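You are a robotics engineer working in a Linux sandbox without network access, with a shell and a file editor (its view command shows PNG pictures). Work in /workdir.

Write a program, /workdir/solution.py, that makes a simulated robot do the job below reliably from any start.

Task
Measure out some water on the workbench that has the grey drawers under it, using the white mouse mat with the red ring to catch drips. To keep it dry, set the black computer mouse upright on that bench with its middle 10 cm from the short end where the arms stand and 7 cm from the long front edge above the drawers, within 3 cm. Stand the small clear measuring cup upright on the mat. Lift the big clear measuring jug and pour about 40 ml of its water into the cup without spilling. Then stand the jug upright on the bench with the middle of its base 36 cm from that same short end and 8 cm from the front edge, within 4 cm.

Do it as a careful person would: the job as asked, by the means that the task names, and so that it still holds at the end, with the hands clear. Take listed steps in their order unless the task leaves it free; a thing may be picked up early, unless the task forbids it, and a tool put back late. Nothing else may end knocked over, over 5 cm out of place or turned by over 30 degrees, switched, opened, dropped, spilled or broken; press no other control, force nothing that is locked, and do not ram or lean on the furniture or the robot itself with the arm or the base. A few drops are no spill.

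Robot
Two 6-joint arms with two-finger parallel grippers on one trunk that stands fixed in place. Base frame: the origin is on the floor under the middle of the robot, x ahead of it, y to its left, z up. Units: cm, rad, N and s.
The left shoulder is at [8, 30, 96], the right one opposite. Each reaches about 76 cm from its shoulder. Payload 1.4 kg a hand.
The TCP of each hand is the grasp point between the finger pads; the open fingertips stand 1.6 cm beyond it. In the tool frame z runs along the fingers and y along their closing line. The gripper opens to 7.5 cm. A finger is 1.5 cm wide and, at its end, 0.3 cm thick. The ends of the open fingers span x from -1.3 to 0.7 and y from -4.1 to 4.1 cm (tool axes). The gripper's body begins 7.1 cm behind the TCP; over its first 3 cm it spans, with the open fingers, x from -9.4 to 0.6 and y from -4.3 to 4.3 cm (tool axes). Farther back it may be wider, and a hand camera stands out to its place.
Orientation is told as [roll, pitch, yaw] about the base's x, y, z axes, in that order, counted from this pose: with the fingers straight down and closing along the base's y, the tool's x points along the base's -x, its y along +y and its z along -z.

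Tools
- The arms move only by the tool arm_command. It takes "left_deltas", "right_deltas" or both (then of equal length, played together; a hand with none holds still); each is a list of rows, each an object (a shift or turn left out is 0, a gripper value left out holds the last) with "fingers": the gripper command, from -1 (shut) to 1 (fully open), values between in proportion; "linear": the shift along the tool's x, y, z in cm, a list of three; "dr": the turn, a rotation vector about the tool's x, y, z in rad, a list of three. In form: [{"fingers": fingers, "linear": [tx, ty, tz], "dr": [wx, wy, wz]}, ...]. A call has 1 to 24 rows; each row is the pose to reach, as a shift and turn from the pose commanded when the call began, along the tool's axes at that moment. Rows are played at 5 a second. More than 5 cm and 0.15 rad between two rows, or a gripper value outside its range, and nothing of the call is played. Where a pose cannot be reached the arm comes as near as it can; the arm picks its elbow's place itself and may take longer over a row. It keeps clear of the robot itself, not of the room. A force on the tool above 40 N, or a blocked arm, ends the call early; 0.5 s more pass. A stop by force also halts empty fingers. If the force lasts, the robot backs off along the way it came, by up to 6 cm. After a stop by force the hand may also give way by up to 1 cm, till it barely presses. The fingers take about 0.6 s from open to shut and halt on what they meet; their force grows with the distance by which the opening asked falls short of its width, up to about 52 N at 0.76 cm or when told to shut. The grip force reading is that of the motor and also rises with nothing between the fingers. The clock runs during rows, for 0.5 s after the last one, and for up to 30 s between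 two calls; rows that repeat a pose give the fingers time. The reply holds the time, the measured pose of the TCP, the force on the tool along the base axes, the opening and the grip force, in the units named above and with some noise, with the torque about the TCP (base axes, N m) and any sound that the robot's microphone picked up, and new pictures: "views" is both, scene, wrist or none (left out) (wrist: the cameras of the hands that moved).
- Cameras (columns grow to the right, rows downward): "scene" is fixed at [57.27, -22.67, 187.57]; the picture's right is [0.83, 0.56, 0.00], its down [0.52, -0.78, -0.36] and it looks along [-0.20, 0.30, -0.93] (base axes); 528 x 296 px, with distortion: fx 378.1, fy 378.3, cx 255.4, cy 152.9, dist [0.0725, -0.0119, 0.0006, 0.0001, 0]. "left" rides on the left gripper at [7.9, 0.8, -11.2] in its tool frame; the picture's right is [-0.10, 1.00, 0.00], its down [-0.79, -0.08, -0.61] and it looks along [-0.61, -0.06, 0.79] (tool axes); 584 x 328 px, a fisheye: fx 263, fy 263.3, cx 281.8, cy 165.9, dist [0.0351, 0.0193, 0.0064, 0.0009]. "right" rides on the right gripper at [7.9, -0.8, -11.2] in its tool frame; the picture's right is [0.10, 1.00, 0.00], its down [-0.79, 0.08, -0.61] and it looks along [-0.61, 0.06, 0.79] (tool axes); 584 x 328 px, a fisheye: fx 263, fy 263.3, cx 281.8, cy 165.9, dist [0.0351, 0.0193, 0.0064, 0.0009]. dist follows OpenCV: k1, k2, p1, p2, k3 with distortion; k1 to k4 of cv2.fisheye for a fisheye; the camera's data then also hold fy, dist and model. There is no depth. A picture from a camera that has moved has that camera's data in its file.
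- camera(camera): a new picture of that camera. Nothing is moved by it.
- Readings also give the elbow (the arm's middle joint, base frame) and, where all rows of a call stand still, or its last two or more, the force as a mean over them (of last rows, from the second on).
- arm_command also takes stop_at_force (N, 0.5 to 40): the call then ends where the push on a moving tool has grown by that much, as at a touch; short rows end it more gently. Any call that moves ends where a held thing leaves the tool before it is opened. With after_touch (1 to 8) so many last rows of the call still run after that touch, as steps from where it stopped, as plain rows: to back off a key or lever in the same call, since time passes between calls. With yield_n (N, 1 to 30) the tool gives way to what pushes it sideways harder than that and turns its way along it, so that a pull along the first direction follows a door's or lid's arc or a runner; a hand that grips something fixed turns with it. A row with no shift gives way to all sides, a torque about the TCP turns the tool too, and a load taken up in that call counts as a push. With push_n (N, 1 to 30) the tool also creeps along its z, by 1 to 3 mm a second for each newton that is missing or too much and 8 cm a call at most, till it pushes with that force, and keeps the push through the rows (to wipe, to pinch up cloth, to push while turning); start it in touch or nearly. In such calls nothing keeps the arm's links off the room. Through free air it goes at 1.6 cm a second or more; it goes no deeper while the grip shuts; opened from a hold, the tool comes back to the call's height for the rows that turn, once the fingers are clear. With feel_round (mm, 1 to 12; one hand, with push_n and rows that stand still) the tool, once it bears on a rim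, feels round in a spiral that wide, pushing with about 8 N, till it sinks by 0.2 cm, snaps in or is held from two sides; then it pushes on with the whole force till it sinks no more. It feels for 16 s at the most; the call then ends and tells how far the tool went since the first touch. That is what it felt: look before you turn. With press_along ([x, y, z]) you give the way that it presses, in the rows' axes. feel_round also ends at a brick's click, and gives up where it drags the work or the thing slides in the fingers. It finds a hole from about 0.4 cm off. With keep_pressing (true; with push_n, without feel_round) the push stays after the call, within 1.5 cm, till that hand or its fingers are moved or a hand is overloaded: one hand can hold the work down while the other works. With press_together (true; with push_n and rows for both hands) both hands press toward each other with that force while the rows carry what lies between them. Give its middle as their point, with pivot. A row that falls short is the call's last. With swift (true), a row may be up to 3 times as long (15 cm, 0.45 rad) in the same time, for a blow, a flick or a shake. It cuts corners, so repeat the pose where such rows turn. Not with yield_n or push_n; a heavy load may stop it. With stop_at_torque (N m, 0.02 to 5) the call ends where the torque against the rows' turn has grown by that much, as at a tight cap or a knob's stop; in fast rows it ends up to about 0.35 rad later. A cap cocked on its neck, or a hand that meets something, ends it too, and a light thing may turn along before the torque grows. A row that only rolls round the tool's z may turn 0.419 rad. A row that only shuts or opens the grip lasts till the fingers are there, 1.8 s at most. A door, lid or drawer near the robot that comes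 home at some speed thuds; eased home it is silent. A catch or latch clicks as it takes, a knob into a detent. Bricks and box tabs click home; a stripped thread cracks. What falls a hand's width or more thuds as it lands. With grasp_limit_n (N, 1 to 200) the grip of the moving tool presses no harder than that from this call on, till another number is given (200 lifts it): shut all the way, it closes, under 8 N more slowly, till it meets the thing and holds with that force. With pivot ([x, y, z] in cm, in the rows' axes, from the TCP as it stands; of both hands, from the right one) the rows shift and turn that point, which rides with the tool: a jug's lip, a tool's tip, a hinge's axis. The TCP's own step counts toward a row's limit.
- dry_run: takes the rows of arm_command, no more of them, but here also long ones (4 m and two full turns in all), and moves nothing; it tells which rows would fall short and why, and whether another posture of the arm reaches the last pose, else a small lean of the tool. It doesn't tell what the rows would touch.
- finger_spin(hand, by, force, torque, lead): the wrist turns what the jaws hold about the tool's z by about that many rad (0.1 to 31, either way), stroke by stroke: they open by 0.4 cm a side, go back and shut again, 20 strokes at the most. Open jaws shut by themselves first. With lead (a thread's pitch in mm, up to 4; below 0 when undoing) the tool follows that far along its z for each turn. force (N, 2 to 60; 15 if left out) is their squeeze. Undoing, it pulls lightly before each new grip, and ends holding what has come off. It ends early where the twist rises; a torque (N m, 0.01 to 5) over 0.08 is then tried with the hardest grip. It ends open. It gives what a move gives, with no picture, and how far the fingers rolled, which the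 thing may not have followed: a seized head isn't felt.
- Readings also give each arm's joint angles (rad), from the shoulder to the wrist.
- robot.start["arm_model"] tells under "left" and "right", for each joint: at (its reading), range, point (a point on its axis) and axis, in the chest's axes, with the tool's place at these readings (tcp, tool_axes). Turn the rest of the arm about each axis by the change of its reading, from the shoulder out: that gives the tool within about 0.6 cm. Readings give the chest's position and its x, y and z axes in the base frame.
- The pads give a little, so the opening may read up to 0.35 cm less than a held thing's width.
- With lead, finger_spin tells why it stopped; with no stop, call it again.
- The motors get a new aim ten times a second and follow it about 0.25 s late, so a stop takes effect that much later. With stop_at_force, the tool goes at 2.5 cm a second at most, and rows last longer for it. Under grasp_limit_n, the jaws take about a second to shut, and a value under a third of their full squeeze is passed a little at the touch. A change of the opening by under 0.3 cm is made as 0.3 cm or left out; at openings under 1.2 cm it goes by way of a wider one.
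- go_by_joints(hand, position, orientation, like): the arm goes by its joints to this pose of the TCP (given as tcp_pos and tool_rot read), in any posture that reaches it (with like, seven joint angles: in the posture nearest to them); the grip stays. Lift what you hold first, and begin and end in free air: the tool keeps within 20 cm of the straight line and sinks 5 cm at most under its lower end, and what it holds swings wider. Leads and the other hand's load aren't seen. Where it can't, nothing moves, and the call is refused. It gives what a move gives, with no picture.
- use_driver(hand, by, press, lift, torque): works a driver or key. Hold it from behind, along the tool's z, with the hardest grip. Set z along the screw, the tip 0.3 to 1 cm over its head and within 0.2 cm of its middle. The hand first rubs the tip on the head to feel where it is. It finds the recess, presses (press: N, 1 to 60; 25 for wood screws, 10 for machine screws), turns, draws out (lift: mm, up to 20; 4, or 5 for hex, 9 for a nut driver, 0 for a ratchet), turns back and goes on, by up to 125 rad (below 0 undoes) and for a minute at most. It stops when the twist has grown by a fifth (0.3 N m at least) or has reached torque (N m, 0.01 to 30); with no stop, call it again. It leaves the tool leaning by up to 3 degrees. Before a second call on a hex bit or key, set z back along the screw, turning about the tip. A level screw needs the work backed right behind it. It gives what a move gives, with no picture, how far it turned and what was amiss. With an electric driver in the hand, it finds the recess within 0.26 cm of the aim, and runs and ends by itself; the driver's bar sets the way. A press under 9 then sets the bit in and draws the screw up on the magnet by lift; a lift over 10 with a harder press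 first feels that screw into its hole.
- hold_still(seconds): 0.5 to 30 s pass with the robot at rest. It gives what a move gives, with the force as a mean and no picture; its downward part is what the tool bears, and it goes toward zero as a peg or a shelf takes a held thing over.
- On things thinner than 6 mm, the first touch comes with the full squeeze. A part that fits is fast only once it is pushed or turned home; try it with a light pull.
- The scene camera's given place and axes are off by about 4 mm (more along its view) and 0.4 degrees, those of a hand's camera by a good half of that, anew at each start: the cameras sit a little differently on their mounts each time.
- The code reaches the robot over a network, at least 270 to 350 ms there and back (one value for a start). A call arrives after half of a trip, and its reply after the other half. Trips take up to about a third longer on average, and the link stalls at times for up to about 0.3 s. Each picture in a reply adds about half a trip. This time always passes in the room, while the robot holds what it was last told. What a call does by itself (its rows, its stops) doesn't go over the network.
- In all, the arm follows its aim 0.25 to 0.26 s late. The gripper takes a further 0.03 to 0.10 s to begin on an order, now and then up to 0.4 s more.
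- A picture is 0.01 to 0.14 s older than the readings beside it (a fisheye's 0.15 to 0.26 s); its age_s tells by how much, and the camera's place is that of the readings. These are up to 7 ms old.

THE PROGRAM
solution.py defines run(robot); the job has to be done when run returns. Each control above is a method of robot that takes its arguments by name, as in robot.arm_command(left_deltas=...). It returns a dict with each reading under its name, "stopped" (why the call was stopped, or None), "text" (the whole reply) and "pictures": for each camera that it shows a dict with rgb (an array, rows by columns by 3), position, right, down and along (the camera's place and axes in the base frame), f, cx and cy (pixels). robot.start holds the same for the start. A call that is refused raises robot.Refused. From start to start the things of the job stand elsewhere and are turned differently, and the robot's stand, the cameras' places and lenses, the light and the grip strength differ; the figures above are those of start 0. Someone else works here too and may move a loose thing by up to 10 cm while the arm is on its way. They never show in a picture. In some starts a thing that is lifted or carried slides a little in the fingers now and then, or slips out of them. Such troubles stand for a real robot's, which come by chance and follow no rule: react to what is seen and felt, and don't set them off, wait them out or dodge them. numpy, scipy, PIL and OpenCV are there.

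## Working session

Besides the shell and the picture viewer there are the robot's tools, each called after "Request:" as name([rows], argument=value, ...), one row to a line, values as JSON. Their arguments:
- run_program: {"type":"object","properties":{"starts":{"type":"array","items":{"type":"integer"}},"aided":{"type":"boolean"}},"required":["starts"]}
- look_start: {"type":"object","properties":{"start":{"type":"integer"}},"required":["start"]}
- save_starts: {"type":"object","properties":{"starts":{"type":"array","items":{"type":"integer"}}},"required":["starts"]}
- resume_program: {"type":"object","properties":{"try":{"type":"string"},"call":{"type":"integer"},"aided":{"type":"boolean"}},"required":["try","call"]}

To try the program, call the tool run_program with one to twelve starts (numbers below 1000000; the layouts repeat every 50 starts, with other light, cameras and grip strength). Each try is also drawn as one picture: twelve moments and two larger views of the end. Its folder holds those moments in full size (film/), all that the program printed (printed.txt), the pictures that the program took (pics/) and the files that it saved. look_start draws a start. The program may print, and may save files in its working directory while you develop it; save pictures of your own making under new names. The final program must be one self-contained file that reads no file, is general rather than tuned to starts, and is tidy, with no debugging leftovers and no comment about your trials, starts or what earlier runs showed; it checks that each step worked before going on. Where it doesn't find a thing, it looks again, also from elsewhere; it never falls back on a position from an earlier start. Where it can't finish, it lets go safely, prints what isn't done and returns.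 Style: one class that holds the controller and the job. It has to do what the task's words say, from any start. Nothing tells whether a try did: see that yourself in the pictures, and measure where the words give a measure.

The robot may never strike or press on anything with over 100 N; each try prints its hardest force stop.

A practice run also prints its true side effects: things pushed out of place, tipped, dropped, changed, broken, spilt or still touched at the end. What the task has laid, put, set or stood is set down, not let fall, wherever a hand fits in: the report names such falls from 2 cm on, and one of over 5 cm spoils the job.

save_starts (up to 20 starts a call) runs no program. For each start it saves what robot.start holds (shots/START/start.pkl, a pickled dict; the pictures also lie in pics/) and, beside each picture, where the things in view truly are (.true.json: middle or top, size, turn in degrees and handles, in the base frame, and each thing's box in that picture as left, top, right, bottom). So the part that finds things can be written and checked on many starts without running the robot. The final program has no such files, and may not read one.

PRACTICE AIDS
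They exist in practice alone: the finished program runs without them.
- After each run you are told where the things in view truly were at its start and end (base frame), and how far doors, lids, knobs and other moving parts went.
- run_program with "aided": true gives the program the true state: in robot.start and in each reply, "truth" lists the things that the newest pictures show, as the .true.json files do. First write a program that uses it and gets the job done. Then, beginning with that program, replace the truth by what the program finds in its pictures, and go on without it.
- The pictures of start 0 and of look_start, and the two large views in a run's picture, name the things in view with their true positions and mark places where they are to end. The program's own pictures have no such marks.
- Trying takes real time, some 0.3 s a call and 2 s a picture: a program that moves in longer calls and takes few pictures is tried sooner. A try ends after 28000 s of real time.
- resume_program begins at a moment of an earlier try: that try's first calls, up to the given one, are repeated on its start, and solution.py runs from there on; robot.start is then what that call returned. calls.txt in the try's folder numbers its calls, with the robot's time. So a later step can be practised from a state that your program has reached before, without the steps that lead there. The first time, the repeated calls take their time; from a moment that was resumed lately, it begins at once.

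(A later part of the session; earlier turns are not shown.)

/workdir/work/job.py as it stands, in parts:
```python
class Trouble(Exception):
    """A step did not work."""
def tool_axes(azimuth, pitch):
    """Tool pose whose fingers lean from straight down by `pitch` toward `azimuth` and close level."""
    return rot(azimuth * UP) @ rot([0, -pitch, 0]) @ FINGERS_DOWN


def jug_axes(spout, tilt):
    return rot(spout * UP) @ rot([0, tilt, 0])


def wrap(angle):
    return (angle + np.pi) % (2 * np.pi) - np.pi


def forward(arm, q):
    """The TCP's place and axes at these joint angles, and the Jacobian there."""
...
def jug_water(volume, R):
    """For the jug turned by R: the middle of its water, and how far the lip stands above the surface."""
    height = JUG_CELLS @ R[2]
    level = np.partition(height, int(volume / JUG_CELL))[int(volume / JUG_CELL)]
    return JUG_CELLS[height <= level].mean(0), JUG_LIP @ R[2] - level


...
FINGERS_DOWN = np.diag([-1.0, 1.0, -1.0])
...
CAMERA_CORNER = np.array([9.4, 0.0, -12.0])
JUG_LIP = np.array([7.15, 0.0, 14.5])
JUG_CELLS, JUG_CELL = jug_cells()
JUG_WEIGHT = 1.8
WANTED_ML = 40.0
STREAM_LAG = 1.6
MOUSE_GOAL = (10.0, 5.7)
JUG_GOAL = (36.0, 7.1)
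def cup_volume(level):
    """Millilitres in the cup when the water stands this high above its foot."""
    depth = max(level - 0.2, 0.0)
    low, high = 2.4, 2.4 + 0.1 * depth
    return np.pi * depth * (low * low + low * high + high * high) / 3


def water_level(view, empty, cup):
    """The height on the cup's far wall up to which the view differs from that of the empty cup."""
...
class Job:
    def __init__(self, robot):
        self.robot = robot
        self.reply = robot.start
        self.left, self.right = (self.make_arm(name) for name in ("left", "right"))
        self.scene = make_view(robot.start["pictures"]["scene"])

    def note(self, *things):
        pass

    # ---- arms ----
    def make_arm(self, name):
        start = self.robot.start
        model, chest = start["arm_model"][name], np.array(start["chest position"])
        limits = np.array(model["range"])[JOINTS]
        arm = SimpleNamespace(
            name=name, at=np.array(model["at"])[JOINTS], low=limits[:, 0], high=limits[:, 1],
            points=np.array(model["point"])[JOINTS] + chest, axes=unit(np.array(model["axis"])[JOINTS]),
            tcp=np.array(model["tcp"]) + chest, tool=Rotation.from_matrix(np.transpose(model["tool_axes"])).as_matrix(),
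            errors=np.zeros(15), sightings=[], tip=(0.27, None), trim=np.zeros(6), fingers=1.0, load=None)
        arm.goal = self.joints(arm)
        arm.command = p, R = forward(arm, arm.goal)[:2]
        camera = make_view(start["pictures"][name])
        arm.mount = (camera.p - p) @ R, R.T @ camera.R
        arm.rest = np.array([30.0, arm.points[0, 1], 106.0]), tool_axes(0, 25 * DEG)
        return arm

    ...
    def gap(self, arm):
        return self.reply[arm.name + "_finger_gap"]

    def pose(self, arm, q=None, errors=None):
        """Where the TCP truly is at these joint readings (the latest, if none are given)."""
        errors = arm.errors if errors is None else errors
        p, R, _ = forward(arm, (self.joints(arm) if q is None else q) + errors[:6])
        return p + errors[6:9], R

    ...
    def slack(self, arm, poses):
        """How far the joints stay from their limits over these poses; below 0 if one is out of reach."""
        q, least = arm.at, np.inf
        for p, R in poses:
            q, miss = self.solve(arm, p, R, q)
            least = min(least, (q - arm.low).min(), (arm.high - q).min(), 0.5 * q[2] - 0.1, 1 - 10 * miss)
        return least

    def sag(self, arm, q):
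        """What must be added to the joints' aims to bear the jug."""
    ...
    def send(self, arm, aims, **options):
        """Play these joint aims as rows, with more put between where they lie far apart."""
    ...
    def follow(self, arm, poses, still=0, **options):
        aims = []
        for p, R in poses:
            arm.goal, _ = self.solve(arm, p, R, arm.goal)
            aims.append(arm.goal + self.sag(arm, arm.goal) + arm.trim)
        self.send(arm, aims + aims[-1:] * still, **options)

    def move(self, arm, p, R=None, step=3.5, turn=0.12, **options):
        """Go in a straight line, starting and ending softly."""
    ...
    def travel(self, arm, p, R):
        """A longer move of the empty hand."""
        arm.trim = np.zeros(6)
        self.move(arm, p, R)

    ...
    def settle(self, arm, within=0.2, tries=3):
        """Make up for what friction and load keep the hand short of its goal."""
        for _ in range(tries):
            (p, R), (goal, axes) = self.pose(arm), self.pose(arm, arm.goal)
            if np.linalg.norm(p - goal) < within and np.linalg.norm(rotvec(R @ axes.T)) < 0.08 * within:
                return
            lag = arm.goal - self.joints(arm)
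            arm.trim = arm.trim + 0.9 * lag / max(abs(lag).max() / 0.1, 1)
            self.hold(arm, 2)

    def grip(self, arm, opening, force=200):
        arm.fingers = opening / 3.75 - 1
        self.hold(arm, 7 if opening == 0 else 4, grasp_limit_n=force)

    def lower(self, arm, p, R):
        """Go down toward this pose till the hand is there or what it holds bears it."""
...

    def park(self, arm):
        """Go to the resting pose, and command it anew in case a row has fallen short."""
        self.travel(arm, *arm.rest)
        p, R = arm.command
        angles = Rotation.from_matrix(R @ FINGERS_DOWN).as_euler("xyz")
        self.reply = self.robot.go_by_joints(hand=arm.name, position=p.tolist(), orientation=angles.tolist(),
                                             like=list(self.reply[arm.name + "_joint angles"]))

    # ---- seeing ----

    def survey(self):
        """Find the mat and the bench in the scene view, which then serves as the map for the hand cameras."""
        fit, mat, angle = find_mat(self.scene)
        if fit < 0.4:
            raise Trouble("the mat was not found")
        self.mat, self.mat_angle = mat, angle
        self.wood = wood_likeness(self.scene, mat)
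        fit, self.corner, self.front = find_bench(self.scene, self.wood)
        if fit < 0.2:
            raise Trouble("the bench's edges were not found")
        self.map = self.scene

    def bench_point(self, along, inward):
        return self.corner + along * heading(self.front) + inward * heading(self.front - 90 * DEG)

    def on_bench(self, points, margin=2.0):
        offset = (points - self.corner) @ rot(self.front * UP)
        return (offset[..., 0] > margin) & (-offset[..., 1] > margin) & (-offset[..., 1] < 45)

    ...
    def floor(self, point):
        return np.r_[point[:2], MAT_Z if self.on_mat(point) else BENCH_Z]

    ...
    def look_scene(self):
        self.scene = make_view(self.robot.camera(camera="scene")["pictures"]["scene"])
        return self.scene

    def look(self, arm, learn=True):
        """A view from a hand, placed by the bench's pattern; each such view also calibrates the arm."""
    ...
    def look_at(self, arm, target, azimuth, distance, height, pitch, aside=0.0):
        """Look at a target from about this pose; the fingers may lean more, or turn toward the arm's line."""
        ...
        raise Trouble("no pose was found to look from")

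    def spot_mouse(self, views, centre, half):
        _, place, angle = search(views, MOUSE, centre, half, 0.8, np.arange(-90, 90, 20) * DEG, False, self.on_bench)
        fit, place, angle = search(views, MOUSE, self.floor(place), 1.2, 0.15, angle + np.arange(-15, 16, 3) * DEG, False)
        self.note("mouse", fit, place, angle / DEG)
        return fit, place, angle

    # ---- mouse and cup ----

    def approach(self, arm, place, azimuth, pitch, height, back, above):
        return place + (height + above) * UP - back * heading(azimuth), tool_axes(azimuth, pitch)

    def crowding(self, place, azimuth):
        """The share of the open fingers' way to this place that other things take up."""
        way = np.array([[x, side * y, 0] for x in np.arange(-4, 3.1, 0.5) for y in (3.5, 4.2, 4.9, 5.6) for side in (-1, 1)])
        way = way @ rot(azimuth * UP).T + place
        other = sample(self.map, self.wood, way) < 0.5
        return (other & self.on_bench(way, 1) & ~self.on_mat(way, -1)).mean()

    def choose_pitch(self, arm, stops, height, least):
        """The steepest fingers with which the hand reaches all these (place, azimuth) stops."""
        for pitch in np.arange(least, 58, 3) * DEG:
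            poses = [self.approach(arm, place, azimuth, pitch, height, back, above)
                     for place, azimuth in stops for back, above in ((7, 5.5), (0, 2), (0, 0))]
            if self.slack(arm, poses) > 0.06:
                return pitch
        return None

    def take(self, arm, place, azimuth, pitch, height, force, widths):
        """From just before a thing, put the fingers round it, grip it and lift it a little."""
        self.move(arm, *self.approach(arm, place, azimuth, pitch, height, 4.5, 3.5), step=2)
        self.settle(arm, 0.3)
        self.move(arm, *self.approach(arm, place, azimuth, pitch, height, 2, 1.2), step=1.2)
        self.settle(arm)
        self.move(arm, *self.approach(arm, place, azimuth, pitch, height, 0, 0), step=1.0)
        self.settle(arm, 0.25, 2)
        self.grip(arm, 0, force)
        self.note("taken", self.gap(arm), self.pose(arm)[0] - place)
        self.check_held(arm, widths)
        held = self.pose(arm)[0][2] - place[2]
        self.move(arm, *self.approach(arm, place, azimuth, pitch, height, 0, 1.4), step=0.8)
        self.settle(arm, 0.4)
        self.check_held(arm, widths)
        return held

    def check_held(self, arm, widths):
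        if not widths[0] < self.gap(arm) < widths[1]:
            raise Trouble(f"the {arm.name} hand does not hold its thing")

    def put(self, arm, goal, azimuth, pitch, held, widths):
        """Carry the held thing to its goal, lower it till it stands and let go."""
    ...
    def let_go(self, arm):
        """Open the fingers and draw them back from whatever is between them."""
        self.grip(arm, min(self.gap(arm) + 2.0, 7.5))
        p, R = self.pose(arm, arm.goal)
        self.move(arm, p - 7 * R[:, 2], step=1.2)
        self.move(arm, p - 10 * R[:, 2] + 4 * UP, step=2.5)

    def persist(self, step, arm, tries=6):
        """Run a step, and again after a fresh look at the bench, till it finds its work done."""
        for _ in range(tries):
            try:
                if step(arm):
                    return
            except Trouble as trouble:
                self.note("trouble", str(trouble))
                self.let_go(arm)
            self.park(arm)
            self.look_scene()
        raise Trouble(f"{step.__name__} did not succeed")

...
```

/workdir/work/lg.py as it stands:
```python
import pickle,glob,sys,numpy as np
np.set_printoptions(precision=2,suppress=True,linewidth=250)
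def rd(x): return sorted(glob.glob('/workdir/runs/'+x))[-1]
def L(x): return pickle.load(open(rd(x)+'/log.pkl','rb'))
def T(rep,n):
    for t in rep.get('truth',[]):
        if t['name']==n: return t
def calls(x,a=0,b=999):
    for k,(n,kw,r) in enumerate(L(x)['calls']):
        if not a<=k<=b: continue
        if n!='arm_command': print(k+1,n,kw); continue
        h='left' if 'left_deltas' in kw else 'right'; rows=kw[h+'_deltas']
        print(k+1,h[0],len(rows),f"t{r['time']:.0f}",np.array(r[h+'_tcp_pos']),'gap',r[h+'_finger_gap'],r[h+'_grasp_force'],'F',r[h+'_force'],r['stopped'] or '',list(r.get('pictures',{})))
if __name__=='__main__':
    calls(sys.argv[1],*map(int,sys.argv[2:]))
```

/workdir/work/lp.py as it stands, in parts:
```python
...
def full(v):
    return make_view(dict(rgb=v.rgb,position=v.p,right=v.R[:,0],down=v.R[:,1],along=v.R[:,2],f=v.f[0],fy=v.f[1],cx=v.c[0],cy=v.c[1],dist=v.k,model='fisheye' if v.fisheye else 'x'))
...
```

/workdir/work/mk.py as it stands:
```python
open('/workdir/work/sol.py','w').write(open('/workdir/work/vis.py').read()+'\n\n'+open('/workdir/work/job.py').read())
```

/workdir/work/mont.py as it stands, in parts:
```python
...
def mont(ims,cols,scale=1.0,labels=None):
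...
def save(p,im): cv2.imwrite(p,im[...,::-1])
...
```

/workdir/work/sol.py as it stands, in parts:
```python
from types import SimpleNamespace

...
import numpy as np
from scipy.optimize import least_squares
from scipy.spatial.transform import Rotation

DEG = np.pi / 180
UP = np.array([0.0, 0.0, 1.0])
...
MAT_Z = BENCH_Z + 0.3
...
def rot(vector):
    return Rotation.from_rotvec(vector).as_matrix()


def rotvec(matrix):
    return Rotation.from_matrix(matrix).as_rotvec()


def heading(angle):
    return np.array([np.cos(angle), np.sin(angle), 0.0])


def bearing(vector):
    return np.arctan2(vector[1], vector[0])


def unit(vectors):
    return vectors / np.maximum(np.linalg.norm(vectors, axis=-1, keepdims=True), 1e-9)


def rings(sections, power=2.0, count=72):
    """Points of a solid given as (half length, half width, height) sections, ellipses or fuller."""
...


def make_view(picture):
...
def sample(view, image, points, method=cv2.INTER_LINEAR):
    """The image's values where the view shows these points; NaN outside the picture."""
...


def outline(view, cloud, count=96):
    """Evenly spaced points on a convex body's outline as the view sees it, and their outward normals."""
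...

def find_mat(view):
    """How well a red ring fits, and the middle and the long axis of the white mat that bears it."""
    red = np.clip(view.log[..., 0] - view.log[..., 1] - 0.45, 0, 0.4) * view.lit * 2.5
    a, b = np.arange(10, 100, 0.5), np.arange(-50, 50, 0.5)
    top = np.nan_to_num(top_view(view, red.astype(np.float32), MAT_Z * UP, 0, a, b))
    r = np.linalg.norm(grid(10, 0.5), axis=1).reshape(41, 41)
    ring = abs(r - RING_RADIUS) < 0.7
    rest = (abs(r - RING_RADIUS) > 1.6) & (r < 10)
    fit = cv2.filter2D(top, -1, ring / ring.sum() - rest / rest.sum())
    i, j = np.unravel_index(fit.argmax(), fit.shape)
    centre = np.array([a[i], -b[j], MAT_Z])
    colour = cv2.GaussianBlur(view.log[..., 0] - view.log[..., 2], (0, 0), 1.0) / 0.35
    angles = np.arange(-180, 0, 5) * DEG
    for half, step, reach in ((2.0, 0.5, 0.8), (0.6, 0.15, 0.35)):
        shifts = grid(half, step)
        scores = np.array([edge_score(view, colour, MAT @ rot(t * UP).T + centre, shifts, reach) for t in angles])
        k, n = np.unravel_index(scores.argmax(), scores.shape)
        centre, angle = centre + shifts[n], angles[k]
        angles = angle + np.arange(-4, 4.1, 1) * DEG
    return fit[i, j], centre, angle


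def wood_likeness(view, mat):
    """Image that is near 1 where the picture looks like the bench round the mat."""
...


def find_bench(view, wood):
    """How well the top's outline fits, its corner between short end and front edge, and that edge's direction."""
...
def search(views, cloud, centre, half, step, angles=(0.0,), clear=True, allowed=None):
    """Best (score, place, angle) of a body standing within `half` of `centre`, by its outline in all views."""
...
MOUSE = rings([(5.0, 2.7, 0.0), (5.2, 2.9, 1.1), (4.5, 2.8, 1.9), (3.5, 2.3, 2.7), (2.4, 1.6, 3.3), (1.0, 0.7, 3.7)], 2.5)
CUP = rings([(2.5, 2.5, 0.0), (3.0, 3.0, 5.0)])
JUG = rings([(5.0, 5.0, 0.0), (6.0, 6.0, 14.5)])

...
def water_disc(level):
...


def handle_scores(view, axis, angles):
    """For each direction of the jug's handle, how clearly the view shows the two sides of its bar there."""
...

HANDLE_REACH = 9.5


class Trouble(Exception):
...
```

```bash
cd /workdir/work; cp sol.py sol018.py; python - <<'E'
v=open('vis.py').read()
v=v.replace("from scipy.optimize import least_squares\n","from scipy.ndimage import gaussian_filter1d, maximum_filter1d, uniform_filter1d\nfrom scipy.optimize import least_squares\n")
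v=v.replace("JUG = rings([(5.0, 5.0, 0.0), (6.0, 6.0, 14.5)])","JUG = rings([(4.7, 4.7, 0.0), (5.0, 5.0, 0.4), (5.95, 5.95, 14.5)])\nJUG_RIM = rings([(5.95, 5.95, 14.5)], count=120)[12:-12]")
v=v.replace('''

HANDLE_REACH = 9.5''','''

def new_edges(view, bare, foot, R):
    """For short runs of the jug's outline and rim: the edges up to 3 cm beside them that `bare` lacks."""
    points, normals = outline(view, JUG @ R.T + foot, 192)
    wall = ((points - foot) @ R[:, 2] < 14.3).reshape(-1, 6).all(1).repeat(6)
    rim = JUG_RIM @ R.T + foot
    points = np.r_[points[wall], rim].reshape(-1, 6, 3)
    normals = np.r_[normals[wall], unit(np.cross(np.gradient(rim, axis=0), rim - view.p))].reshape(-1, 6, 3)
    pixel = np.linalg.norm(points.mean((0, 1)) - view.p) / view.f[0] / 0.05
    across = points[:, :, None] + np.linspace(-3, 3, 121)[:, None] * normals[:, :, None]
    now, before = (pixel * gaussian_filter1d(sample(v, v.log, across).mean(1), pixel, axis=1, order=1)
                   for v in (view, bare))
    edges = np.minimum(np.linalg.norm(now - before, axis=2), 1.5 * np.linalg.norm(now, axis=2))
    usual = uniform_filter1d(np.nan_to_num(edges), int(12 * pixel) | 1, axis=1)
    return np.nan_to_num(np.clip(edges / (usual + 0.004) - 0.8, -0.5, 1.5)), points.mean(1), unit(normals.mean(1))


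def fit_jug(pairs, foot, R):
    """Best (score, foot, axes) of a jug near this pose, from pairs of views with and without it."""
    middle = foot + 9 * R[:, 2]
    edges, points, normals = (np.vstack(part) for part in zip(*(new_edges(*pair, foot, R) for pair in pairs)))
    freedom = np.vstack([np.c_[0.7 * np.eye(3), np.zeros((3, 3))], np.c_[np.zeros((2, 3)), 2.5 * DEG * R.T[:2]]])
    offsets = freedom @ np.c_[normals, np.cross(points - middle, normals)].T / 0.05
    steps, best = np.random.default_rng(0).normal(size=(4000, 5)), np.zeros((1, 5))
    for scale, blur, keep in ((1.2, 5, 30), (0.5, 3, 20), (0.2, 2, 10), (0.08, 1, 1)):
        trials = np.resize(best, steps.shape) + scale * steps
        soft = gaussian_filter1d(maximum_filter1d(edges, 2 * blur - 1, axis=1), 0.5 * blur, axis=1)
        scores = soft[np.arange(len(soft)), np.clip(np.round(trials @ offsets + 60), 0, 120).astype(int)].sum(1)
        scores -= 0.4 * (trials ** 2).sum(1)
        best = trials[np.argsort(-scores)[:keep]]
    change = best[0] @ freedom
    return scores.max(), middle + change[:3] + rot(change[3:]) @ (foot - middle), rot(change[3:]) @ R


HANDLE_REACH = 9.5''')
v=v.replace('''def unit(vectors):''','''def between(a, b):
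    return np.arccos(np.clip(a @ b, -1, 1))


def unit(vectors):''')
open('vis.py','w').write(v)

s=open('job.py').read()
s=s.replace('''        self.scene = make_view(robot.start["pictures"]["scene"])
''','''        self.scene = make_view(robot.start["pictures"]["scene"])
        self.corner = self.empty = None
        self.jug = np.zeros(3)
        self.attempt, self.slips, self.poured, self.tilt = 0, 0, 0.0, 0.0
''')
s=s.replace('''        arm.rest = np.array([30.0, arm.points[0, 1], 106.0]), tool_axes(0, 25 * DEG)
''','')
s=s.replace('''            arm.trim = arm.trim + 0.9 * lag / max(abs(lag).max() / 0.1, 1)
''','''            trim = arm.trim + 0.9 * lag / max(abs(lag).max() / 0.1, 1)
            arm.trim = trim / max(np.linalg.norm(forward(arm, arm.goal)[2][:3] @ trim) / 3.5, 1)
''')
a=s.index('    def park(self, arm):'); b=s.index('    def bench_point')
s=s[:a]+'''    def park(self, arm):
        """Go to a resting pose, and command it anew in case a row has fallen short."""
        aside = arm.points[0, 1] * (1 + 0.2 * (self.attempt % 2))
        self.travel(arm, np.array([30.0, aside, 106.0]), tool_axes(0, 25 * DEG))
        p, R = arm.command
        angles = Rotation.from_matrix(R @ FINGERS_DOWN).as_euler("xyz")
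        with suppress(self.robot.Refused):
            self.reply = self.robot.go_by_joints(hand=arm.name, position=p.tolist(), orientation=angles.tolist(),
                                                 like=list(self.reply[arm.name + "_joint angles"]))

    # ---- seeing ----

    def survey(self):
        """Find the mat and the bench in the scene view, which then serves as the map for the hand cameras."""
        fit, mat, angle = find_mat(self.scene)
        self.note("mat", fit, mat, angle / DEG)
        if fit < 0.4:
            raise Trouble("the mat was not found")
        self.map, self.mat, self.mat_angle = self.scene, mat, angle
        self.wood = wood_likeness(self.scene, mat)
        if self.corner is None:
            fit, corner, self.front = find_bench(self.scene, self.wood)
            if fit < 0.2:
                raise Trouble("the bench's edges were not found")
            self.corner = corner

'''+s[b:]
a=s.index('    def spot_mouse(self'); b=s.index('    # ---- mouse and cup')
s=s[:a]+s[b:]
a=s.index('    def choose_pitch(self'); b=s.index('    def take(self')
s=s[:a]+'''    def plan_way(self, arm, place, azimuths, goal, height, least):
        """The fingers' azimuths at a thing's place and at its goal, and the steepest pitch that reaches both."""
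        for azimuth in azimuths:
            for end in (np.clip(azimuth, *bearing(goal - arm.points[0]) + np.array([-25, 25]) * DEG),):
                for pitch in np.arange(least, 58, 3) * DEG:
                    poses = [self.approach(arm, point, angle, pitch, height, back, above)
                             for point, angle in ((place, azimuth), (goal, end))
                             for back, above in ((7, 5.5), (0, 2), (0, 0))]
                    if self.slack(arm, poses) > 0.06:
                        return azimuth, end, pitch
        raise Trouble("no way was found to take the thing")

'''+s[b:]
s=s.replace('''            for end in (np.clip(azimuth, *bearing(goal - arm.points[0]) + np.array([-25, 25]) * DEG),):
                for pitch in np.arange(least, 58, 3) * DEG:
                    poses = [self.approach(arm, point, angle, pitch, height, back, above)
                             for point, angle in ((place, azimuth), (goal, end))
                             for back, above in ((7, 5.5), (0, 2), (0, 0))]
                    if self.slack(arm, poses) > 0.06:
                        return azimuth, end, pitch
''','''            end = np.clip(azimuth, outward - 22 * DEG, outward + 22 * DEG)
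            for pitch in np.arange(least, 58, 3) * DEG:
                poses = [self.approach(point, angle, pitch, height, back, above)
                         for point, angle in ((place, azimuth), (goal, end))
                         for back, above in ((7, 5.5), (0, 2), (0, 0))]
                if self.slack(arm, poses) > 0.06:
                    return azimuth, end, pitch
''').replace('''        for azimuth in azimuths:
''','''        outward = bearing(goal - arm.points[0])
        for azimuth in azimuths:
''')
s=s.replace("self.approach(arm, ","self.approach(").replace("def approach(self, arm, ","def approach(self, ")
a=s.index('    def persist(self'); 
s=s[:a]+'''    def spot_mouse(self, views, centre, half):
        _, place, angle = search(views, MOUSE, centre, half, 0.8, np.arange(-90, 90, 20) * DEG, False, self.on_bench)
        fit, place, angle = search(views, MOUSE, self.floor(place), 1.2, 0.15, angle + np.arange(-15, 16, 3) * DEG, False)
        self.note("mouse", fit, place, angle / DEG)
        return fit, place, angle

    def shift_mouse(self, arm):
        self.survey()
        goal, widths = self.bench_point(*MOUSE_GOAL), (4.3, 6.8)
        fit, self.mouse, _ = self.spot_mouse([self.scene], self.bench_point(28, 20), 28)
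        if fit > 0.2 and np.linalg.norm((self.mouse - goal)[:2]) < 1.3:
            return True
        place = self.mouse if fit > 0.15 else (self.mat + goal) / 2
        outward = bearing(place - arm.points[0])
        arm.fingers = -1.0
        view = self.look_at(arm, place, outward + 15 * DEG * (self.attempt % 2), 27, 20, 25 * DEG, 20 * DEG)
        fit, place, angle = self.spot_mouse([self.scene, view], place, 3 if fit > 0.2 else 20)
        if fit < 0.2:
            raise Trouble("the mouse was not found")
        angle, end, pitch = self.plan_way(arm, place, [outward + wrap(2 * (angle - outward)) / 2], goal, 2.3, 30)
        arm.fingers = 1.0
        self.travel(arm, *self.approach(place, angle, pitch, 2.3, 7, 5.5))
        fit, near, _ = search([self.look(arm)], MOUSE, place, 1.5, 0.1, [angle], False)
        self.note("mouse near", fit, near - place)
        if fit < 0.25 or abs(near - place).max() > 1.4:
            raise Trouble("the mouse is not where it was")
        place = near - 0.7 * heading(angle) * ((near - place) @ heading(angle))
        held = self.take(arm, place, angle, pitch, 2.3, 20, widths)
        self.put(arm, goal, end, pitch, held, widths)
        return False

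    def spot_cup(self, arm):
        def free(points):
            return self.on_bench(points) & (np.linalg.norm(points - self.mouse, axis=1) > 5)

        arm.fingers = -1.0
        along = 9 + 7 * (self.attempt % 2)
        views = [self.look_at(arm, self.bench_point(along, inward), self.front + turn * DEG, 24, 20, 35 * DEG)
                 for inward, turn in ((17, 8), (27, -12))] + [self.scene]
        _, place, _ = search(views, CUP, self.bench_point(18, 22), 22, 0.6, allowed=free)
        fit, place, _ = search(views, CUP, self.floor(place), 0.9, 0.3)
        self.note("cup", fit, place, views)
        if fit < 0.42:
            raise Trouble("the cup was not found")
        return place

    def shift_cup(self, arm):
        self.survey()
        place, widths = self.spot_cup(arm), (4.6, 6.6)
        if np.linalg.norm(place - self.mat) > 2.5:
            outward = bearing(place - arm.points[0])
            ways = [(self.crowding(place, outward + turn) + 0.02 * abs(turn), outward + turn)
                    for turn in np.arange(-75, 76, 15) * DEG]
            angle, end, pitch = self.plan_way(arm, place, [a for cost, a in sorted(ways) if cost < 0.3], self.mat, 3.1, 35)
            self.note("cup way", angle / DEG, outward / DEG, pitch / DEG, self.crowding(place, angle))
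            arm.fingers = 1.0
            self.travel(arm, *self.approach(place, angle, pitch, 3.1, 7.5, 5))
            fit, near, _ = search([self.look(arm)], CUP, place, 1.5, 0.1)
            self.note("cup near", fit, near - place)
            if fit < 0.22 or abs(near - place).max() > 1.4:
                raise Trouble("the cup is not where it was")
            held = self.take(arm, near, angle, pitch, 3.1, 10, widths)
            self.put(arm, self.mat, end, pitch, held, widths)
            place = self.mat
        return self.watch_cup(arm, place)

    def watch_cup(self, arm, place):
        """Set the hand's camera before the cup, and tell whether that stands well on the mat."""
        arm.fingers = -1.0
        self.watch = self.look_at(arm, place, self.front + 10 * DEG, 20, 10.5, 45 * DEG, -27 * DEG)
        self.watch_read = make_view(self.reply["pictures"][arm.name])
        fit, self.cup, _ = search([self.watch], CUP, place, 2, 0.1)
        ring, mat = find_ring(self.watch)
        self.note("watch", fit, self.cup, self.cup - place, ring, mat - self.mat, self.watch)
        return fit > 0.4 and ring > 0.3 and np.linalg.norm(self.cup - mat) < 3.5

    def glance(self):
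        """A new view from the resting hand that watches the cup, which must still be there."""
        view = make_view(self.robot.camera(camera=self.right.name)["pictures"][self.right.name])
        turn = self.watch.R @ self.watch_read.R.T
        view.p, view.R = self.watch.p + turn @ (view.p - self.watch_read.p), turn @ view.R
        return view

    def cup_stands(self, view):
        fit, place, _ = search([view], CUP, self.cup, 2, 0.1)
        self.note("cup stands", fit, place - self.cup)
        return fit > 0.3 and np.linalg.norm(place - self.cup) < 1.0

    # ---- jug ----

    def spot_jug(self, arm):
        """The jug's foot, the direction of its spout and the height of its water."""
        def free(points):
            return self.on_bench(points, 4) & (np.linalg.norm(points - self.cup, axis=1) > 8)

        arm.fingers = -1.0
        across = self.front - 90 * DEG + 7 * DEG * (self.attempt % 2)
        view = self.look_at(arm, self.bench_point(44, 9), across + 55 * DEG, 32, 27, 25 * DEG, -20 * DEG)
        fit, axis, _ = search([self.scene, view], water_disc(5), self.bench_point(44, 14), 26, 0.6, allowed=free)
        self.note("jug wide", fit, axis, self.scene, view)
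        if fit < 0.3:
            raise Trouble("the jug was not found")
        views = [self.look_at(arm, axis, across + turn * DEG, distance, height, pitch * DEG, aside * DEG)
                 for turn, distance, height, pitch, aside in ((42, 30, 20, 40, -25), (22, 28, 17, 45, 28), (0, 27, 14, 52, 33))]
        _, axis, _ = search(views, JUG, axis, 4, 0.5)
        levels = np.arange(2, 11, 0.1)
        for _ in range(2):
            level = levels[np.argmax([search(views, water_disc(z), axis, 0, 0.1)[0] for z in levels])]
            fit, axis, _ = search(views, water_disc(level), axis, 0.6, 0.1)
        angles = np.arange(-180, 180, 0.5) * DEG
        scores = np.mean([handle_scores(view, axis, angles) for view in views], 0)
        self.note("jug", fit, axis, level, scores.max(), angles[scores.argmax()] / DEG, views)
        if fit < 0.6 or scores.max() < 0.12:
            raise Trouble("the jug is not where it was")
        return axis, wrap(angles[scores.argmax()] + np.pi), level

    def plan_grip(self, arm, axis, spout, side):
        """The pose in which the hand grips the jug's handle from the side, as low as its camera allows."""
        for pitch, skew in sorted(((p, s) for p in range(74, 93, 2) for s in (3, 0)), key=lambda way: way[0] - 2 * way[1]):
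            azimuth = spout - side * (90 - skew) * DEG
            R = tool_axes(azimuth, pitch * DEG)
            bar = axis - (HANDLE_REACH + 0.15) * heading(spout) + 0.2 * heading(azimuth)
            height = 0.9 - CAMERA_CORNER @ R[2]
            if not self.on_bench(bar - 8.5 * heading(azimuth), 0):
                height = min(height, 7.5)
            p = bar + height * UP
            if self.slack(arm, [(p - 7 * heading(azimuth), R), (p, R), (p + 3 * UP, R)]) > 0.04:
                self.note("grip plan", pitch, skew, height)
                return p, R
        raise Trouble("the jug's handle is out of reach")

    def take_jug(self, arm):
        """Grip the jug's handle and lift it a little."""
        self.bare = self.glance(), self.scene
        axis, spout, self.level = self.spot_jug(arm)
        stayed, self.jug = np.linalg.norm(axis - self.jug) < 0.8, axis
        side = np.sign(wrap(spout - bearing(axis - arm.points[0])))
        p, R = self.plan_grip(arm, axis, spout, side)
        arm.fingers = 3.3 / 3.75 - 1
        for back, step, within in ((7, 2.0, 0.5), (3.5, 1.0, 0.2), (1.2, 0.8, 0.2), (0, 0.8, 0.25)):
            self.move(arm, p - back * unit(R[:, 2] * [1, 1, 0]), R, step=step)
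            self.settle(arm, within)
            if back > 3:
                fit, near, _ = search([self.look_scene()], water_disc(self.level), axis, 3, 0.15)
                self.note("jug near", fit, near - axis)
                if np.linalg.norm(near - axis) > 0.8 if fit > 0.35 else not stayed:
                    raise Trouble("the jug is not where it was")
        self.grip(arm, 0)
        self.check_held(arm, HANDLE_WIDTHS)
        p, R = self.pose(arm)
        arm.load = SimpleNamespace(p=(axis - p) @ R, R=R.T @ jug_axes(spout, 0), upright=R[2], side=side,
                                   volume=JUG_CELL * (JUG_CELLS[:, 2] < self.level).sum())
        self.note("jug taken", self.gap(arm), p, arm.load)
        self.send(arm, [arm.goal + arm.trim + share * self.sag(arm, arm.goal) for share in np.linspace(0.1, 0.9, 8)])
        self.move(arm, p + 2.5 * UP, R, step=0.5)
        self.settle(arm, 0.5)

    def hand_for(self, load, foot, R):
        """The TCP's pose when the held jug has this foot and these axes."""
        axes = R @ load.R.T
        return foot - axes @ load.p, axes

    def stand_pose(self, load, height):
        """The TCP's pose with the jug upright over its goal, the handle along the front edge."""
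        R = jug_axes(self.front + (0 if load.side > 0 else np.pi), 0)
        return self.hand_for(load, self.bench_point(*JUG_GOAL) + height * UP, R)

    def pour_pose(self, load, spout, tilt):
        """The TCP's pose with the jug's lip over the cup, as low as the jug's foot allows."""
        R = jug_axes(spout, tilt)
        drop = (JUG_LIP - [5, 0, 0]) @ R[2]
        clear = np.interp(tilt / DEG, [25, 42, 50], [4.5, 3.0, 1.0])
        beyond = np.interp(tilt / DEG, [0, 25, 35, 50], [-6, -1.8, -0.6, 0.8])
        lip = self.cup + beyond * heading(spout) + max(drop + clear, 7.3) * UP
        return self.hand_for(load, lip - R @ JUG_LIP, R)

    def track_jug(self, arm):
        """Correct the held jug's pose by sight, as it may have slid; tell whether it was seen and the cup stands."""
        self.check_held(arm, HANDLE_WIDTHS)
        views, load = (self.glance(), self.look_scene()), arm.load
        pairs = list(zip(views, self.bare))
        p, axes = self.pose(arm)
        foot, R = p + axes @ load.p, axes @ load.R
        found = [fit_jug(pairs, foot, R)]
        for lean in (-26, -17, -8, 8, 17, 26):
            turn = rot(lean * DEG * R[:, 0])
            _, *guess = fit_jug(pairs, p + turn @ (foot - p) - 0.08 * abs(lean) * R[:, 2], turn @ R)
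            score, *guess = fit_jug(pairs, *guess)
            found.append((score - 2 - 0.2 * between(guess[1][:, 2], R[:, 2]) / DEG, *guess))
        score, new_foot, new_R = max(found, key=lambda item: item[0])
        self.note("track", self.tilt / DEG, np.array([f[0] for f in found]).round(), (new_foot - foot + (new_R - R) @ JUG_LIP) @ rot(bearing(R[:, 0]) * UP), rotvec(R.T @ new_R) / DEG, [foot, R, new_foot, new_R][1::2], SimpleNamespace(foot=foot, new=new_foot), views, self.bare)
        if score < 18:
            return False
        load.p, load.R = (new_foot - p) @ axes, axes.T @ new_R
        return self.cup_stands(views[0])

    def check_jug(self, arm):
        if not self.track_jug(arm):
            raise Trouble("the jug or the cup is not where it should be")
        if between(arm.load.R[:, 2], arm.load.upright) > 9 * DEG and self.slips < 2:
            self.slips += 1
            raise Trouble("the jug has slid in the fingers")

    def tilt_jug(self, arm, end, step, **options):
        tilts, self.tilt = np.linspace(self.tilt, end, int(abs(end - self.tilt) / step) + 2)[1:], end
        self.follow(arm, [self.pour_pose(arm.load, self.spout, tilt) for tilt in tilts], **options)

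    def gauge(self):
        """The millilitres in the cup."""
        view = self.glance()
        level, share, x = water_level(view, self.empty, self.cup)
        self.poured = cup_volume(level)
        self.note("gauge", level, self.poured, self.tilt / DEG, x[:2], view)

    def trickle(self, arm, limit):
        """Tip the jug on, little by little, till the cup will hold enough once the stream has ended."""
        history = [(self.reply["time"], self.poured)]
        while self.tilt < limit and len(history) < 60:
            before, earlier = history[max(len(history) - 3, 0)]
            rate = max(self.poured - earlier, 0) / max(self.reply["time"] - before, 1)
            if self.poured + STREAM_LAG * rate > WANTED_ML - 1:
                break
            slow = rate < np.clip((WANTED_ML - self.poured) / 5, 1.5, 4)
            self.tilt_jug(arm, self.tilt + (0.35 * DEG if slow else 0), DEG)
            self.gauge()
            history.append((self.reply["time"], self.poured))

    def pour(self, arm):
        load, before = arm.load, self.poured
        self.move(arm, *self.stand_pose(load, 4.5), step=1.2, turn=0.04)
        self.settle(arm, 0.5)
        self.check_jug(arm)
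        spouts = self.front + (np.arange(-35, 1, 5) if load.side > 0 else np.arange(-115, -175, -5)) * DEG
        self.spout = max(spouts, key=lambda spout: min(0.15, self.slack(
            arm, [self.pour_pose(load, spout, tilt * DEG) for tilt in (0, 25, 45, 65)])))
        brim = next(tilt for tilt in np.arange(20, 90, 0.25) * DEG if jug_water(load.volume, jug_axes(0, tilt))[1] < 0)
        self.note("brim", brim / DEG, self.spout / DEG)
        self.move(arm, *self.pour_pose(load, self.spout, 0), step=1.5, turn=0.05)
        for end, step in ((brim - 22 * DEG, 2 * DEG), (brim - 11 * DEG, 1.5 * DEG), (brim - 5 * DEG, DEG)):
            self.tilt_jug(arm, end, step)
            self.settle(arm, 0.35)
            self.check_jug(arm)
        self.tilt_jug(arm, brim - 1.5 * DEG, 0.5 * DEG)
        self.settle(arm, 0.25)
        if self.poured < 5:
            self.empty = self.glance()
        self.note("empty", self.empty, self.cup, self.look_scene())
        for _ in range(3):
            self.trickle(arm, brim + 10 * DEG)
            tilt = self.tilt
            self.tilt_jug(arm, tilt - 5 * DEG, 3 * DEG, still=10)
            self.gauge()
            self.note("calm", self.poured)
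            if self.poured > WANTED_ML - 4 or tilt >= brim + 10 * DEG:
                break
            self.tilt_jug(arm, tilt - DEG, 0.6 * DEG)
        load.volume -= self.poured - before

    def put_jug(self, arm):
        """Stand the jug at its goal and let go of it."""
        if self.gap(arm) > HANDLE_WIDTHS[0]:
            if self.tilt:
                self.tilt_jug(arm, 0, 2.5 * DEG)
            self.move(arm, *self.stand_pose(arm.load, 4.5), step=1.5, turn=0.05)
            self.settle(arm, 0.5)
            self.track_jug(arm)
            for height in (4.5, 1.8):
                self.move(arm, *self.stand_pose(arm.load, height), step=1.0, turn=0.04)
            self.settle(arm, 0.4)
            self.lower(arm, *self.stand_pose(arm.load, -0.2))
            self.send(arm, [arm.goal + arm.trim + share * self.sag(arm, arm.goal) for share in np.linspace(0.9, 0, 10)])
            self.note("jug put", self.pose(arm), arm.trim / DEG, self.look_scene())
        arm.load, self.tilt = None, 0.0
        self.let_go(arm)

    def measure_out(self, arm):
        if not self.cup_stands(self.glance()):
            self.park(self.right)
            self.persist(self.shift_cup, self.right)
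            self.look_scene()
        self.take_jug(arm)
        try:
            self.pour(arm)
        finally:
            self.put_jug(arm)
        return self.poured > WANTED_ML - 8

    def shift_jug(self, arm):
        fit, place, _ = search([self.scene], water_disc(self.level - 0.4), self.bench_point(*JUG_GOAL), 2.5, 0.15)
        self.note("jug stands", fit, place - self.bench_point(*JUG_GOAL))
        if fit > 0.35 and np.linalg.norm(place - self.bench_point(*JUG_GOAL)) < 2.2:
            return True
        if np.linalg.norm(self.spot_jug(arm)[0] - self.bench_point(*JUG_GOAL)) < 2.2:
            return True
        self.take_jug(arm)
        self.put_jug(arm)
        return False

    # ---- the job ----

    def persist(self, step, arm, tries=6):
        """Run a step, and again after a fresh look at the bench, till it finds its work done."""
        for self.attempt in range(tries):
            self.park(arm)
            self.look_scene()
            try:
                if step(arm):
                    return
            except Trouble as trouble:
                self.note("trouble", str(trouble))
                self.let_go(arm)
        raise Trouble(f"{step.__name__} did not succeed")

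    def run(self):
        with suppress(Trouble):
            self.survey()
        self.park(self.right)
        self.persist(self.shift_mouse, self.left)
        self.persist(self.shift_cup, self.right)
        self.persist(self.measure_out, self.left)
        self.note("after", self.glance())
        self.persist(self.shift_jug, self.left)
        for arm in (self.left, self.right):
            self.park(arm)


def run(robot):
    Job(robot).run()
'''
s=s.replace("JUG_WEIGHT = 1.8\n","JUG_WEIGHT = 1.8\nHANDLE_WIDTHS = (0.6, 2.6)\n")
open('job.py','w').write(s)
v=open('vis.py').read()
v=v.replace("from types import","from contextlib import suppress\nfrom types import")
v=v.replace('''def find_mat(view):
    """How well a red ring fits, and the middle and the long axis of the white mat that bears it."""
''','''def find_ring(view):
    """How well a red ring fits at the mat's height, and its middle."""
''').replace('''    centre = np.array([a[i], -b[j], MAT_Z])
''','''    return fit[i, j], np.array([a[i], -b[j], MAT_Z])


def find_mat(view):
    """How well the red ring fits, and the middle and the long axis of the white mat that bears it."""
    fit, centre = find_ring(view)
''').replace("    return fit[i, j], centre, angle","    return fit, centre, angle")
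open('vis.py','w').write(v)
E
python mk.py; python -c "import sol"
```

```text
(no output)
```

Request:
run_program(starts=[46,31], aided=true)

```text
start 46: the program ran to its end; ended at 175 s after 95 calls; force stops 0; side effects: none; picture: runs/019_start46/film.png
truly, at the start (base frame, cm): computer mouse middle [49.6, 4.9, 94.2], turned -117.0 degrees; workbench right end top [36.1, 4.9, 92.0], turned -135.0 degrees; measuring cup middle [43.6, -17.0, 94.5], turned 38.0 degrees; mouse pad middle [54.2, 1.8, 92.1], turned -115.0 degrees; measuring jug middle [61.7, 30.9, 99.2], turned 40.0 degrees; workbench middle [113.1, 50.6, 46.0], turned -135.0 degrees; workshop sign middle [63.8, -15.3, 104.4], turned -132.0 degrees; top chest drawer middle [75.7, 22.4, 73.7], slid to 0.0 (shut 0.0, open 38.0); second chest drawer middle [75.7, 22.4, 67.6], slid to 0.0 (shut 0.0, open 38.0)
truly, at the end (base frame, cm): computer mouse middle [33.2, 2.0, 93.9], turned -117.0 degrees; workbench right end top [36.1, 4.9, 92.0], turned -135.0 degrees; measuring cup middle [43.6, -17.0, 94.5], turned 38.0 degrees; mouse pad middle [54.2, 1.8, 92.1], turned -115.0 degrees; measuring jug middle [61.7, 30.9, 99.2], turned 40.0 degrees; workbench middle [113.1, 50.6, 46.0], turned -135.0 degrees; workshop sign middle [63.8, -15.3, 104.4], turned -132.0 degrees; degreaser can middle [60.1, -26.5, 101.4], turned -75.0 degrees; gear shifter middle [37.9, 70.4, 116.2], turned to 0.0 degrees (shut 0.0, open 60.0); rear brake lever middle [39.5, 71.0, 112.8], turned to -0.0 degrees (shut 0.0, open 13.0); laptop charger plug middle [79.2, -17.7, 137.9], turned -135.0 degrees; tied diagnostic lead hank middle [83.0, -19.5, 118.7], turned -84.0 degrees
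truly, parts that move: top chest drawer slides from 0 (shut) to 380 (open) mm: 0 at the start, 0 to 0 on the way, 0 at the end; second chest drawer slides from 0 (shut) to 380 (open) mm: 0 at the start, 0 to 0 on the way, 0 at the end; gear shifter turns from 0 (shut) to 60 (open) degrees: 0 at the start, 0 to 0 on the way, 0 at the end; rear brake lever turns from 0 (shut) to 13 (open) degrees: -0 at the start, -0 to -0 on the way, -0 at the end
^^^
  File "/workdir/work/sol.py", line 1092, in persist
    raise Trouble(f"{step.__name__} did not succeed")
sol.Trouble: shift_cup did not succeed

start 31: the program ran to its end; ended at 245 s after 166 calls; force stops 0; side effects: none; picture: runs/019_start31/film.png
truly, at the start (base frame, cm): computer mouse middle [49.6, 4.9, 94.2], turned -117.0 degrees; workbench right end top [36.1, 4.9, 92.0], turned -135.0 degrees; measuring cup middle [39.0, -10.1, 94.5], turned -35.0 degrees; mouse pad middle [54.2, 1.8, 92.1], turned -115.0 degrees; measuring jug middle [57.9, 26.3, 99.2], turned -135.0 degrees; workbench middle [113.1, 50.6, 46.0], turned -135.0 degrees; workshop sign middle [63.8, -15.3, 104.4], turned -132.0 degrees; vice handle middle [-4.0, -50.6, 96.1], turned to 3960.0 degrees (shut 0.0, open 6300.0)
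truly, at the end (base frame, cm): computer mouse middle [33.0, 1.7, 93.9], turned -116.0 degrees; workbench right end top [36.1, 4.9, 92.0], turned -135.0 degrees; measuring cup middle [53.9, 1.7, 94.8], turned -36.0 degrees; mouse pad middle [54.2, 1.7, 92.1], turned -115.0 degrees; measuring jug middle [51.6, 19.7, 99.2], turned -134.0 degrees; workbench middle [113.1, 50.6, 46.0], turned -135.0 degrees; workshop sign middle [63.8, -15.3, 104.4], turned -132.0 degrees; vice handle middle [-4.0, -50.6, 96.1], turned to 3960.0 degrees (shut 0.0, open 6300.0)
truly, parts that move: vice handle turns from 0 (shut) to 6300 (open) degrees: 3960 at the start, 3960 to 3960 on the way, 3960 at the end; top chest drawer slides from 0 (shut) to 380 (open) mm: 0 at the start, 0 to 0 on the way, 0 at the end; second chest drawer slides from 0 (shut) to 380 (open) mm: 0 at the start, 0 to 0 on the way, 0 at the end; rear brake lever turns from 0 (shut) to 13 (open) degrees: -0 at the start, -0 to -0 on the way, -0 at the end; gear shifter turns from 0 (shut) to 60 (open) degrees: 0 at the start, 0 to 0 on the way, 0 at the end
```

```bash
cd /workdir/work; cat > nt.py <<'E'
import sys,re
from lg import rd
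pat=sys.argv[1]
for r in sys.argv[2:]:
    print('==',r)
    for l in open(rd(r)+'/notes.txt'):
        w=l.split(None,2)
        if len(w)<3 or not w[0].isdigit() or re.match(pat,w[2]): print(re.sub(r' +',' ',l.rstrip())[:170])
E
python nt.py 'cup|trouble|look right' 019_start46 | head -14; python nt.py 'cup|mat|trouble|track|brim|calm|jug|watch|gauge 0.[1-9]|gauge [12]' 019_start31
cat > t1.py <<'E'
from lp import *
ims=[]
for run in('019_start46','019_start31'):
    g=L(run); n=[n for n in g['notes'] if n[1]=='cup'][0]; c=np.array(T(g['start'],'measuring cup')['centre'])-[0,0,2.5]
    for v in n[4]:
        v=full(v); print(run,search([v],CUP,c,1.5,0.15)[:2])
        im=v.rgb[::-1,::-1] if v.fisheye else cv2.resize(v.rgb,(584,328)); ims.append(im)
save('a.png',mont(ims,3,0.9))
E
python t1.py
```

```text
== 019_start46
36 t62 look right 155 [ 1.2 -0.88 0.21] [-1.64 1.35 1.68]
39 t68 look right 157 [ 0.18 -0.01 0.04] [0.07 0.31 0.62]
39 t68 cup 0.31 [ 67.33 -17.9 92. ]
39 t68 trouble the cup was not found
47 t83 look right 169 [ 0.05 -0.01 -0.03] [-0.11 0.07 -0.03]
49 t87 look right 169 [ 0.01 0.04 -0.01] [0.03 0.06 0.3 ]
49 t87 cup 0.35 [ 66.13 -20. 92. ]
49 t87 trouble the cup was not found
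57 t102 look right 141 [-0.08 0.06 -0. ] [-0.03 -0.05 -0.22]
59 t106 look right 156 [ 0.14 -0. 0.03] [ 0.18 -0.08 0.36]
59 t106 cup 0.28 [ 67.63 -17.9 92. ]
59 t106 trouble the cup was not found
67 t121 look right 172 [-0.04 0.05 -0.02] [-0.13 -0. -0.15]
== 019_start31
0 t0 mat 0.80 [55.35 0.8 92.3 ] -115.00
5 t7 mat 0.80 [55.35 0.8 92.3 ] -115.00
30 t50 mat 0.90 [55.35 0.8 92.3 ] -115.00
33 t53 mat 0.89 [55.35 0.8 92.3 ] -115.00
37 t62 cup 0.66 [ 39.71 -11.15 92. ]
37 t62 cup way 29.20 29.20 35.00 0.00
39 t65 cup near 0.50 [0.3 0. 0. ]
60 t101 watch 0.66 [55.25 1. 92.3 ] [-0.1 0.2 0. ] 0.71 [ 1.15 -0.8 0. ]
64 t104 cup stands 0.67 [0. 0. 0.]
68 t110 jug wide 0.71 [60.53 26.7 92. ]
74 t122 jug 0.98 [59.93 26.6 92. ] 5.60 0.24 -137.00
77 t129 jug near 0.91 [0. 0.15 0. ]
80 t132 jug near 0.84 [0.15 0.15 0. ]
83 t138 jug taken 0.96 [53.2 19.8 98.87]
90 t149 track 0.00 [53. 14. 21. 57. 49. 29. 20.] [ 0.22 -0.03 -1.25] [-2.31 7.05 -0.51]
90 t149 cup stands 0.72 [-0.1 0. 0. ]
90 t149 brim 52.50 10.50
95 t160 track 30.50 [33. 17. 17. 18. 32. 21. 20.] [ 0.57 -0.52 0.79] [ 2.78 -4.95 0. ]
95 t160 cup stands 0.71 [-0.1 0. 0. ]
98 t163 track 41.50 [33. 21. 26. 31. 31. 17. 16.] [-0.06 -0.08 -0.11] [ 0.59 -0.46 -0. ]
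98 t163 cup stands 0.69 [-0.1 0. 0. ]
101 t167 track 47.50 [28. 15. 13. 21. 25. 14. 8.] [0.1 0.1 0.08] [ 1.29 -1.24 -0. ]
101 t167 cup stands 0.68 [-0.1 0. 0. ]
124 t186 gauge 0.28 1.45 54.50 [ 0.06 -0.11]
126 t188 gauge 0.88 12.66 54.85 [ 0.05 -0.12]
128 t189 gauge 1.12 17.29 55.20 [ 0.1 -0.02]
130 t191 gauge 1.32 21.23 55.20 [ 0.01 -0. ]
132 t192 gauge 1.56 26.03 55.55 [ 0.1 -0.06]
134 t194 gauge 1.64 27.65 55.55 [-0.01 -0.03]
136 t195 gauge 1.76 30.10 55.90 [ 0.02 -0.06]
138 t197 gauge 1.92 33.41 56.25 [ 0.08 -0.13]
140 t198 gauge 2.20 39.29 56.25 [ 0.1 -0.03]
142 t202 gauge 2.40 43.57 51.25 [ 0.14 -0.09]
142 t202 calm 43.57
146 t212 track 0.00 [47. 14. 20. 50. 39. 26. 21.] [-0.28 0.39 -0.92] [-4.54 6.24 -0.48]
146 t212 cup stands 0.68 [-0.3 -0.2 0. ]
155 t226 jug put [47.02 12.32 98.22] [ 0.03 0.63 0.57 0.22 0.21 -0.43]
162 t237 jug stands 0.86 [0.95 1.4 0. ]Traceback (most recent call last):
  File "/workdir/work/t1.py", line 1, in <module>
    from lp import *
  File "/workdir/work/lp.py", line 2, in <module>
    from lg import *; from mont import *; import sol
                                          ^^^^^^^^^^
  File "/workdir/work/sol.py", line 6, in <module>
    from scipy.ndimage import gaussian_filter1d, maximum_filter1d, uniform_filter1d
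    from ._support_alternative_backends import *
    from scipy._lib._array_api import (
        is_cupy, is_jax, scipy_namespace_for, SCIPY_ARRAY_API
    )
    from scipy._lib.array_api_compat import (
    ...<11 lines>...
    )
    from numpy import *  # noqa: F403  # pyright: ignore[reportWildcardImportFromLibrary]
    ^^^^^^^^^^^^^^^^^^^
  File "<frozen importlib._bootstrap>", line 1418, in _handle_fromlist
  File "<frozen importlib._bootstrap>", line 1420, in _handle_fromlist
    import numpy.testing as testing
    from ._private import extbuild
    import pathlib
    from ._local import *
    import ntpath
  File "<frozen importlib._bootstrap>", line 1360, in _find_and_load
  File "<frozen importlib._bootstrap>", line 1331, in _find_and_load_unlocked
  File "<frozen importlib._bootstrap>", line 935, in _load_unlocked
  File "<frozen importlib._bootstrap>", line 1176, in exec_module
  File "<frozen ntpath>", line 172, in <module>
  File "/workdir/work/nt.py", line 3, in <module>
    pat=sys.argv[1]
        ~~~~~~~~^^^
IndexError: list index out of range
```

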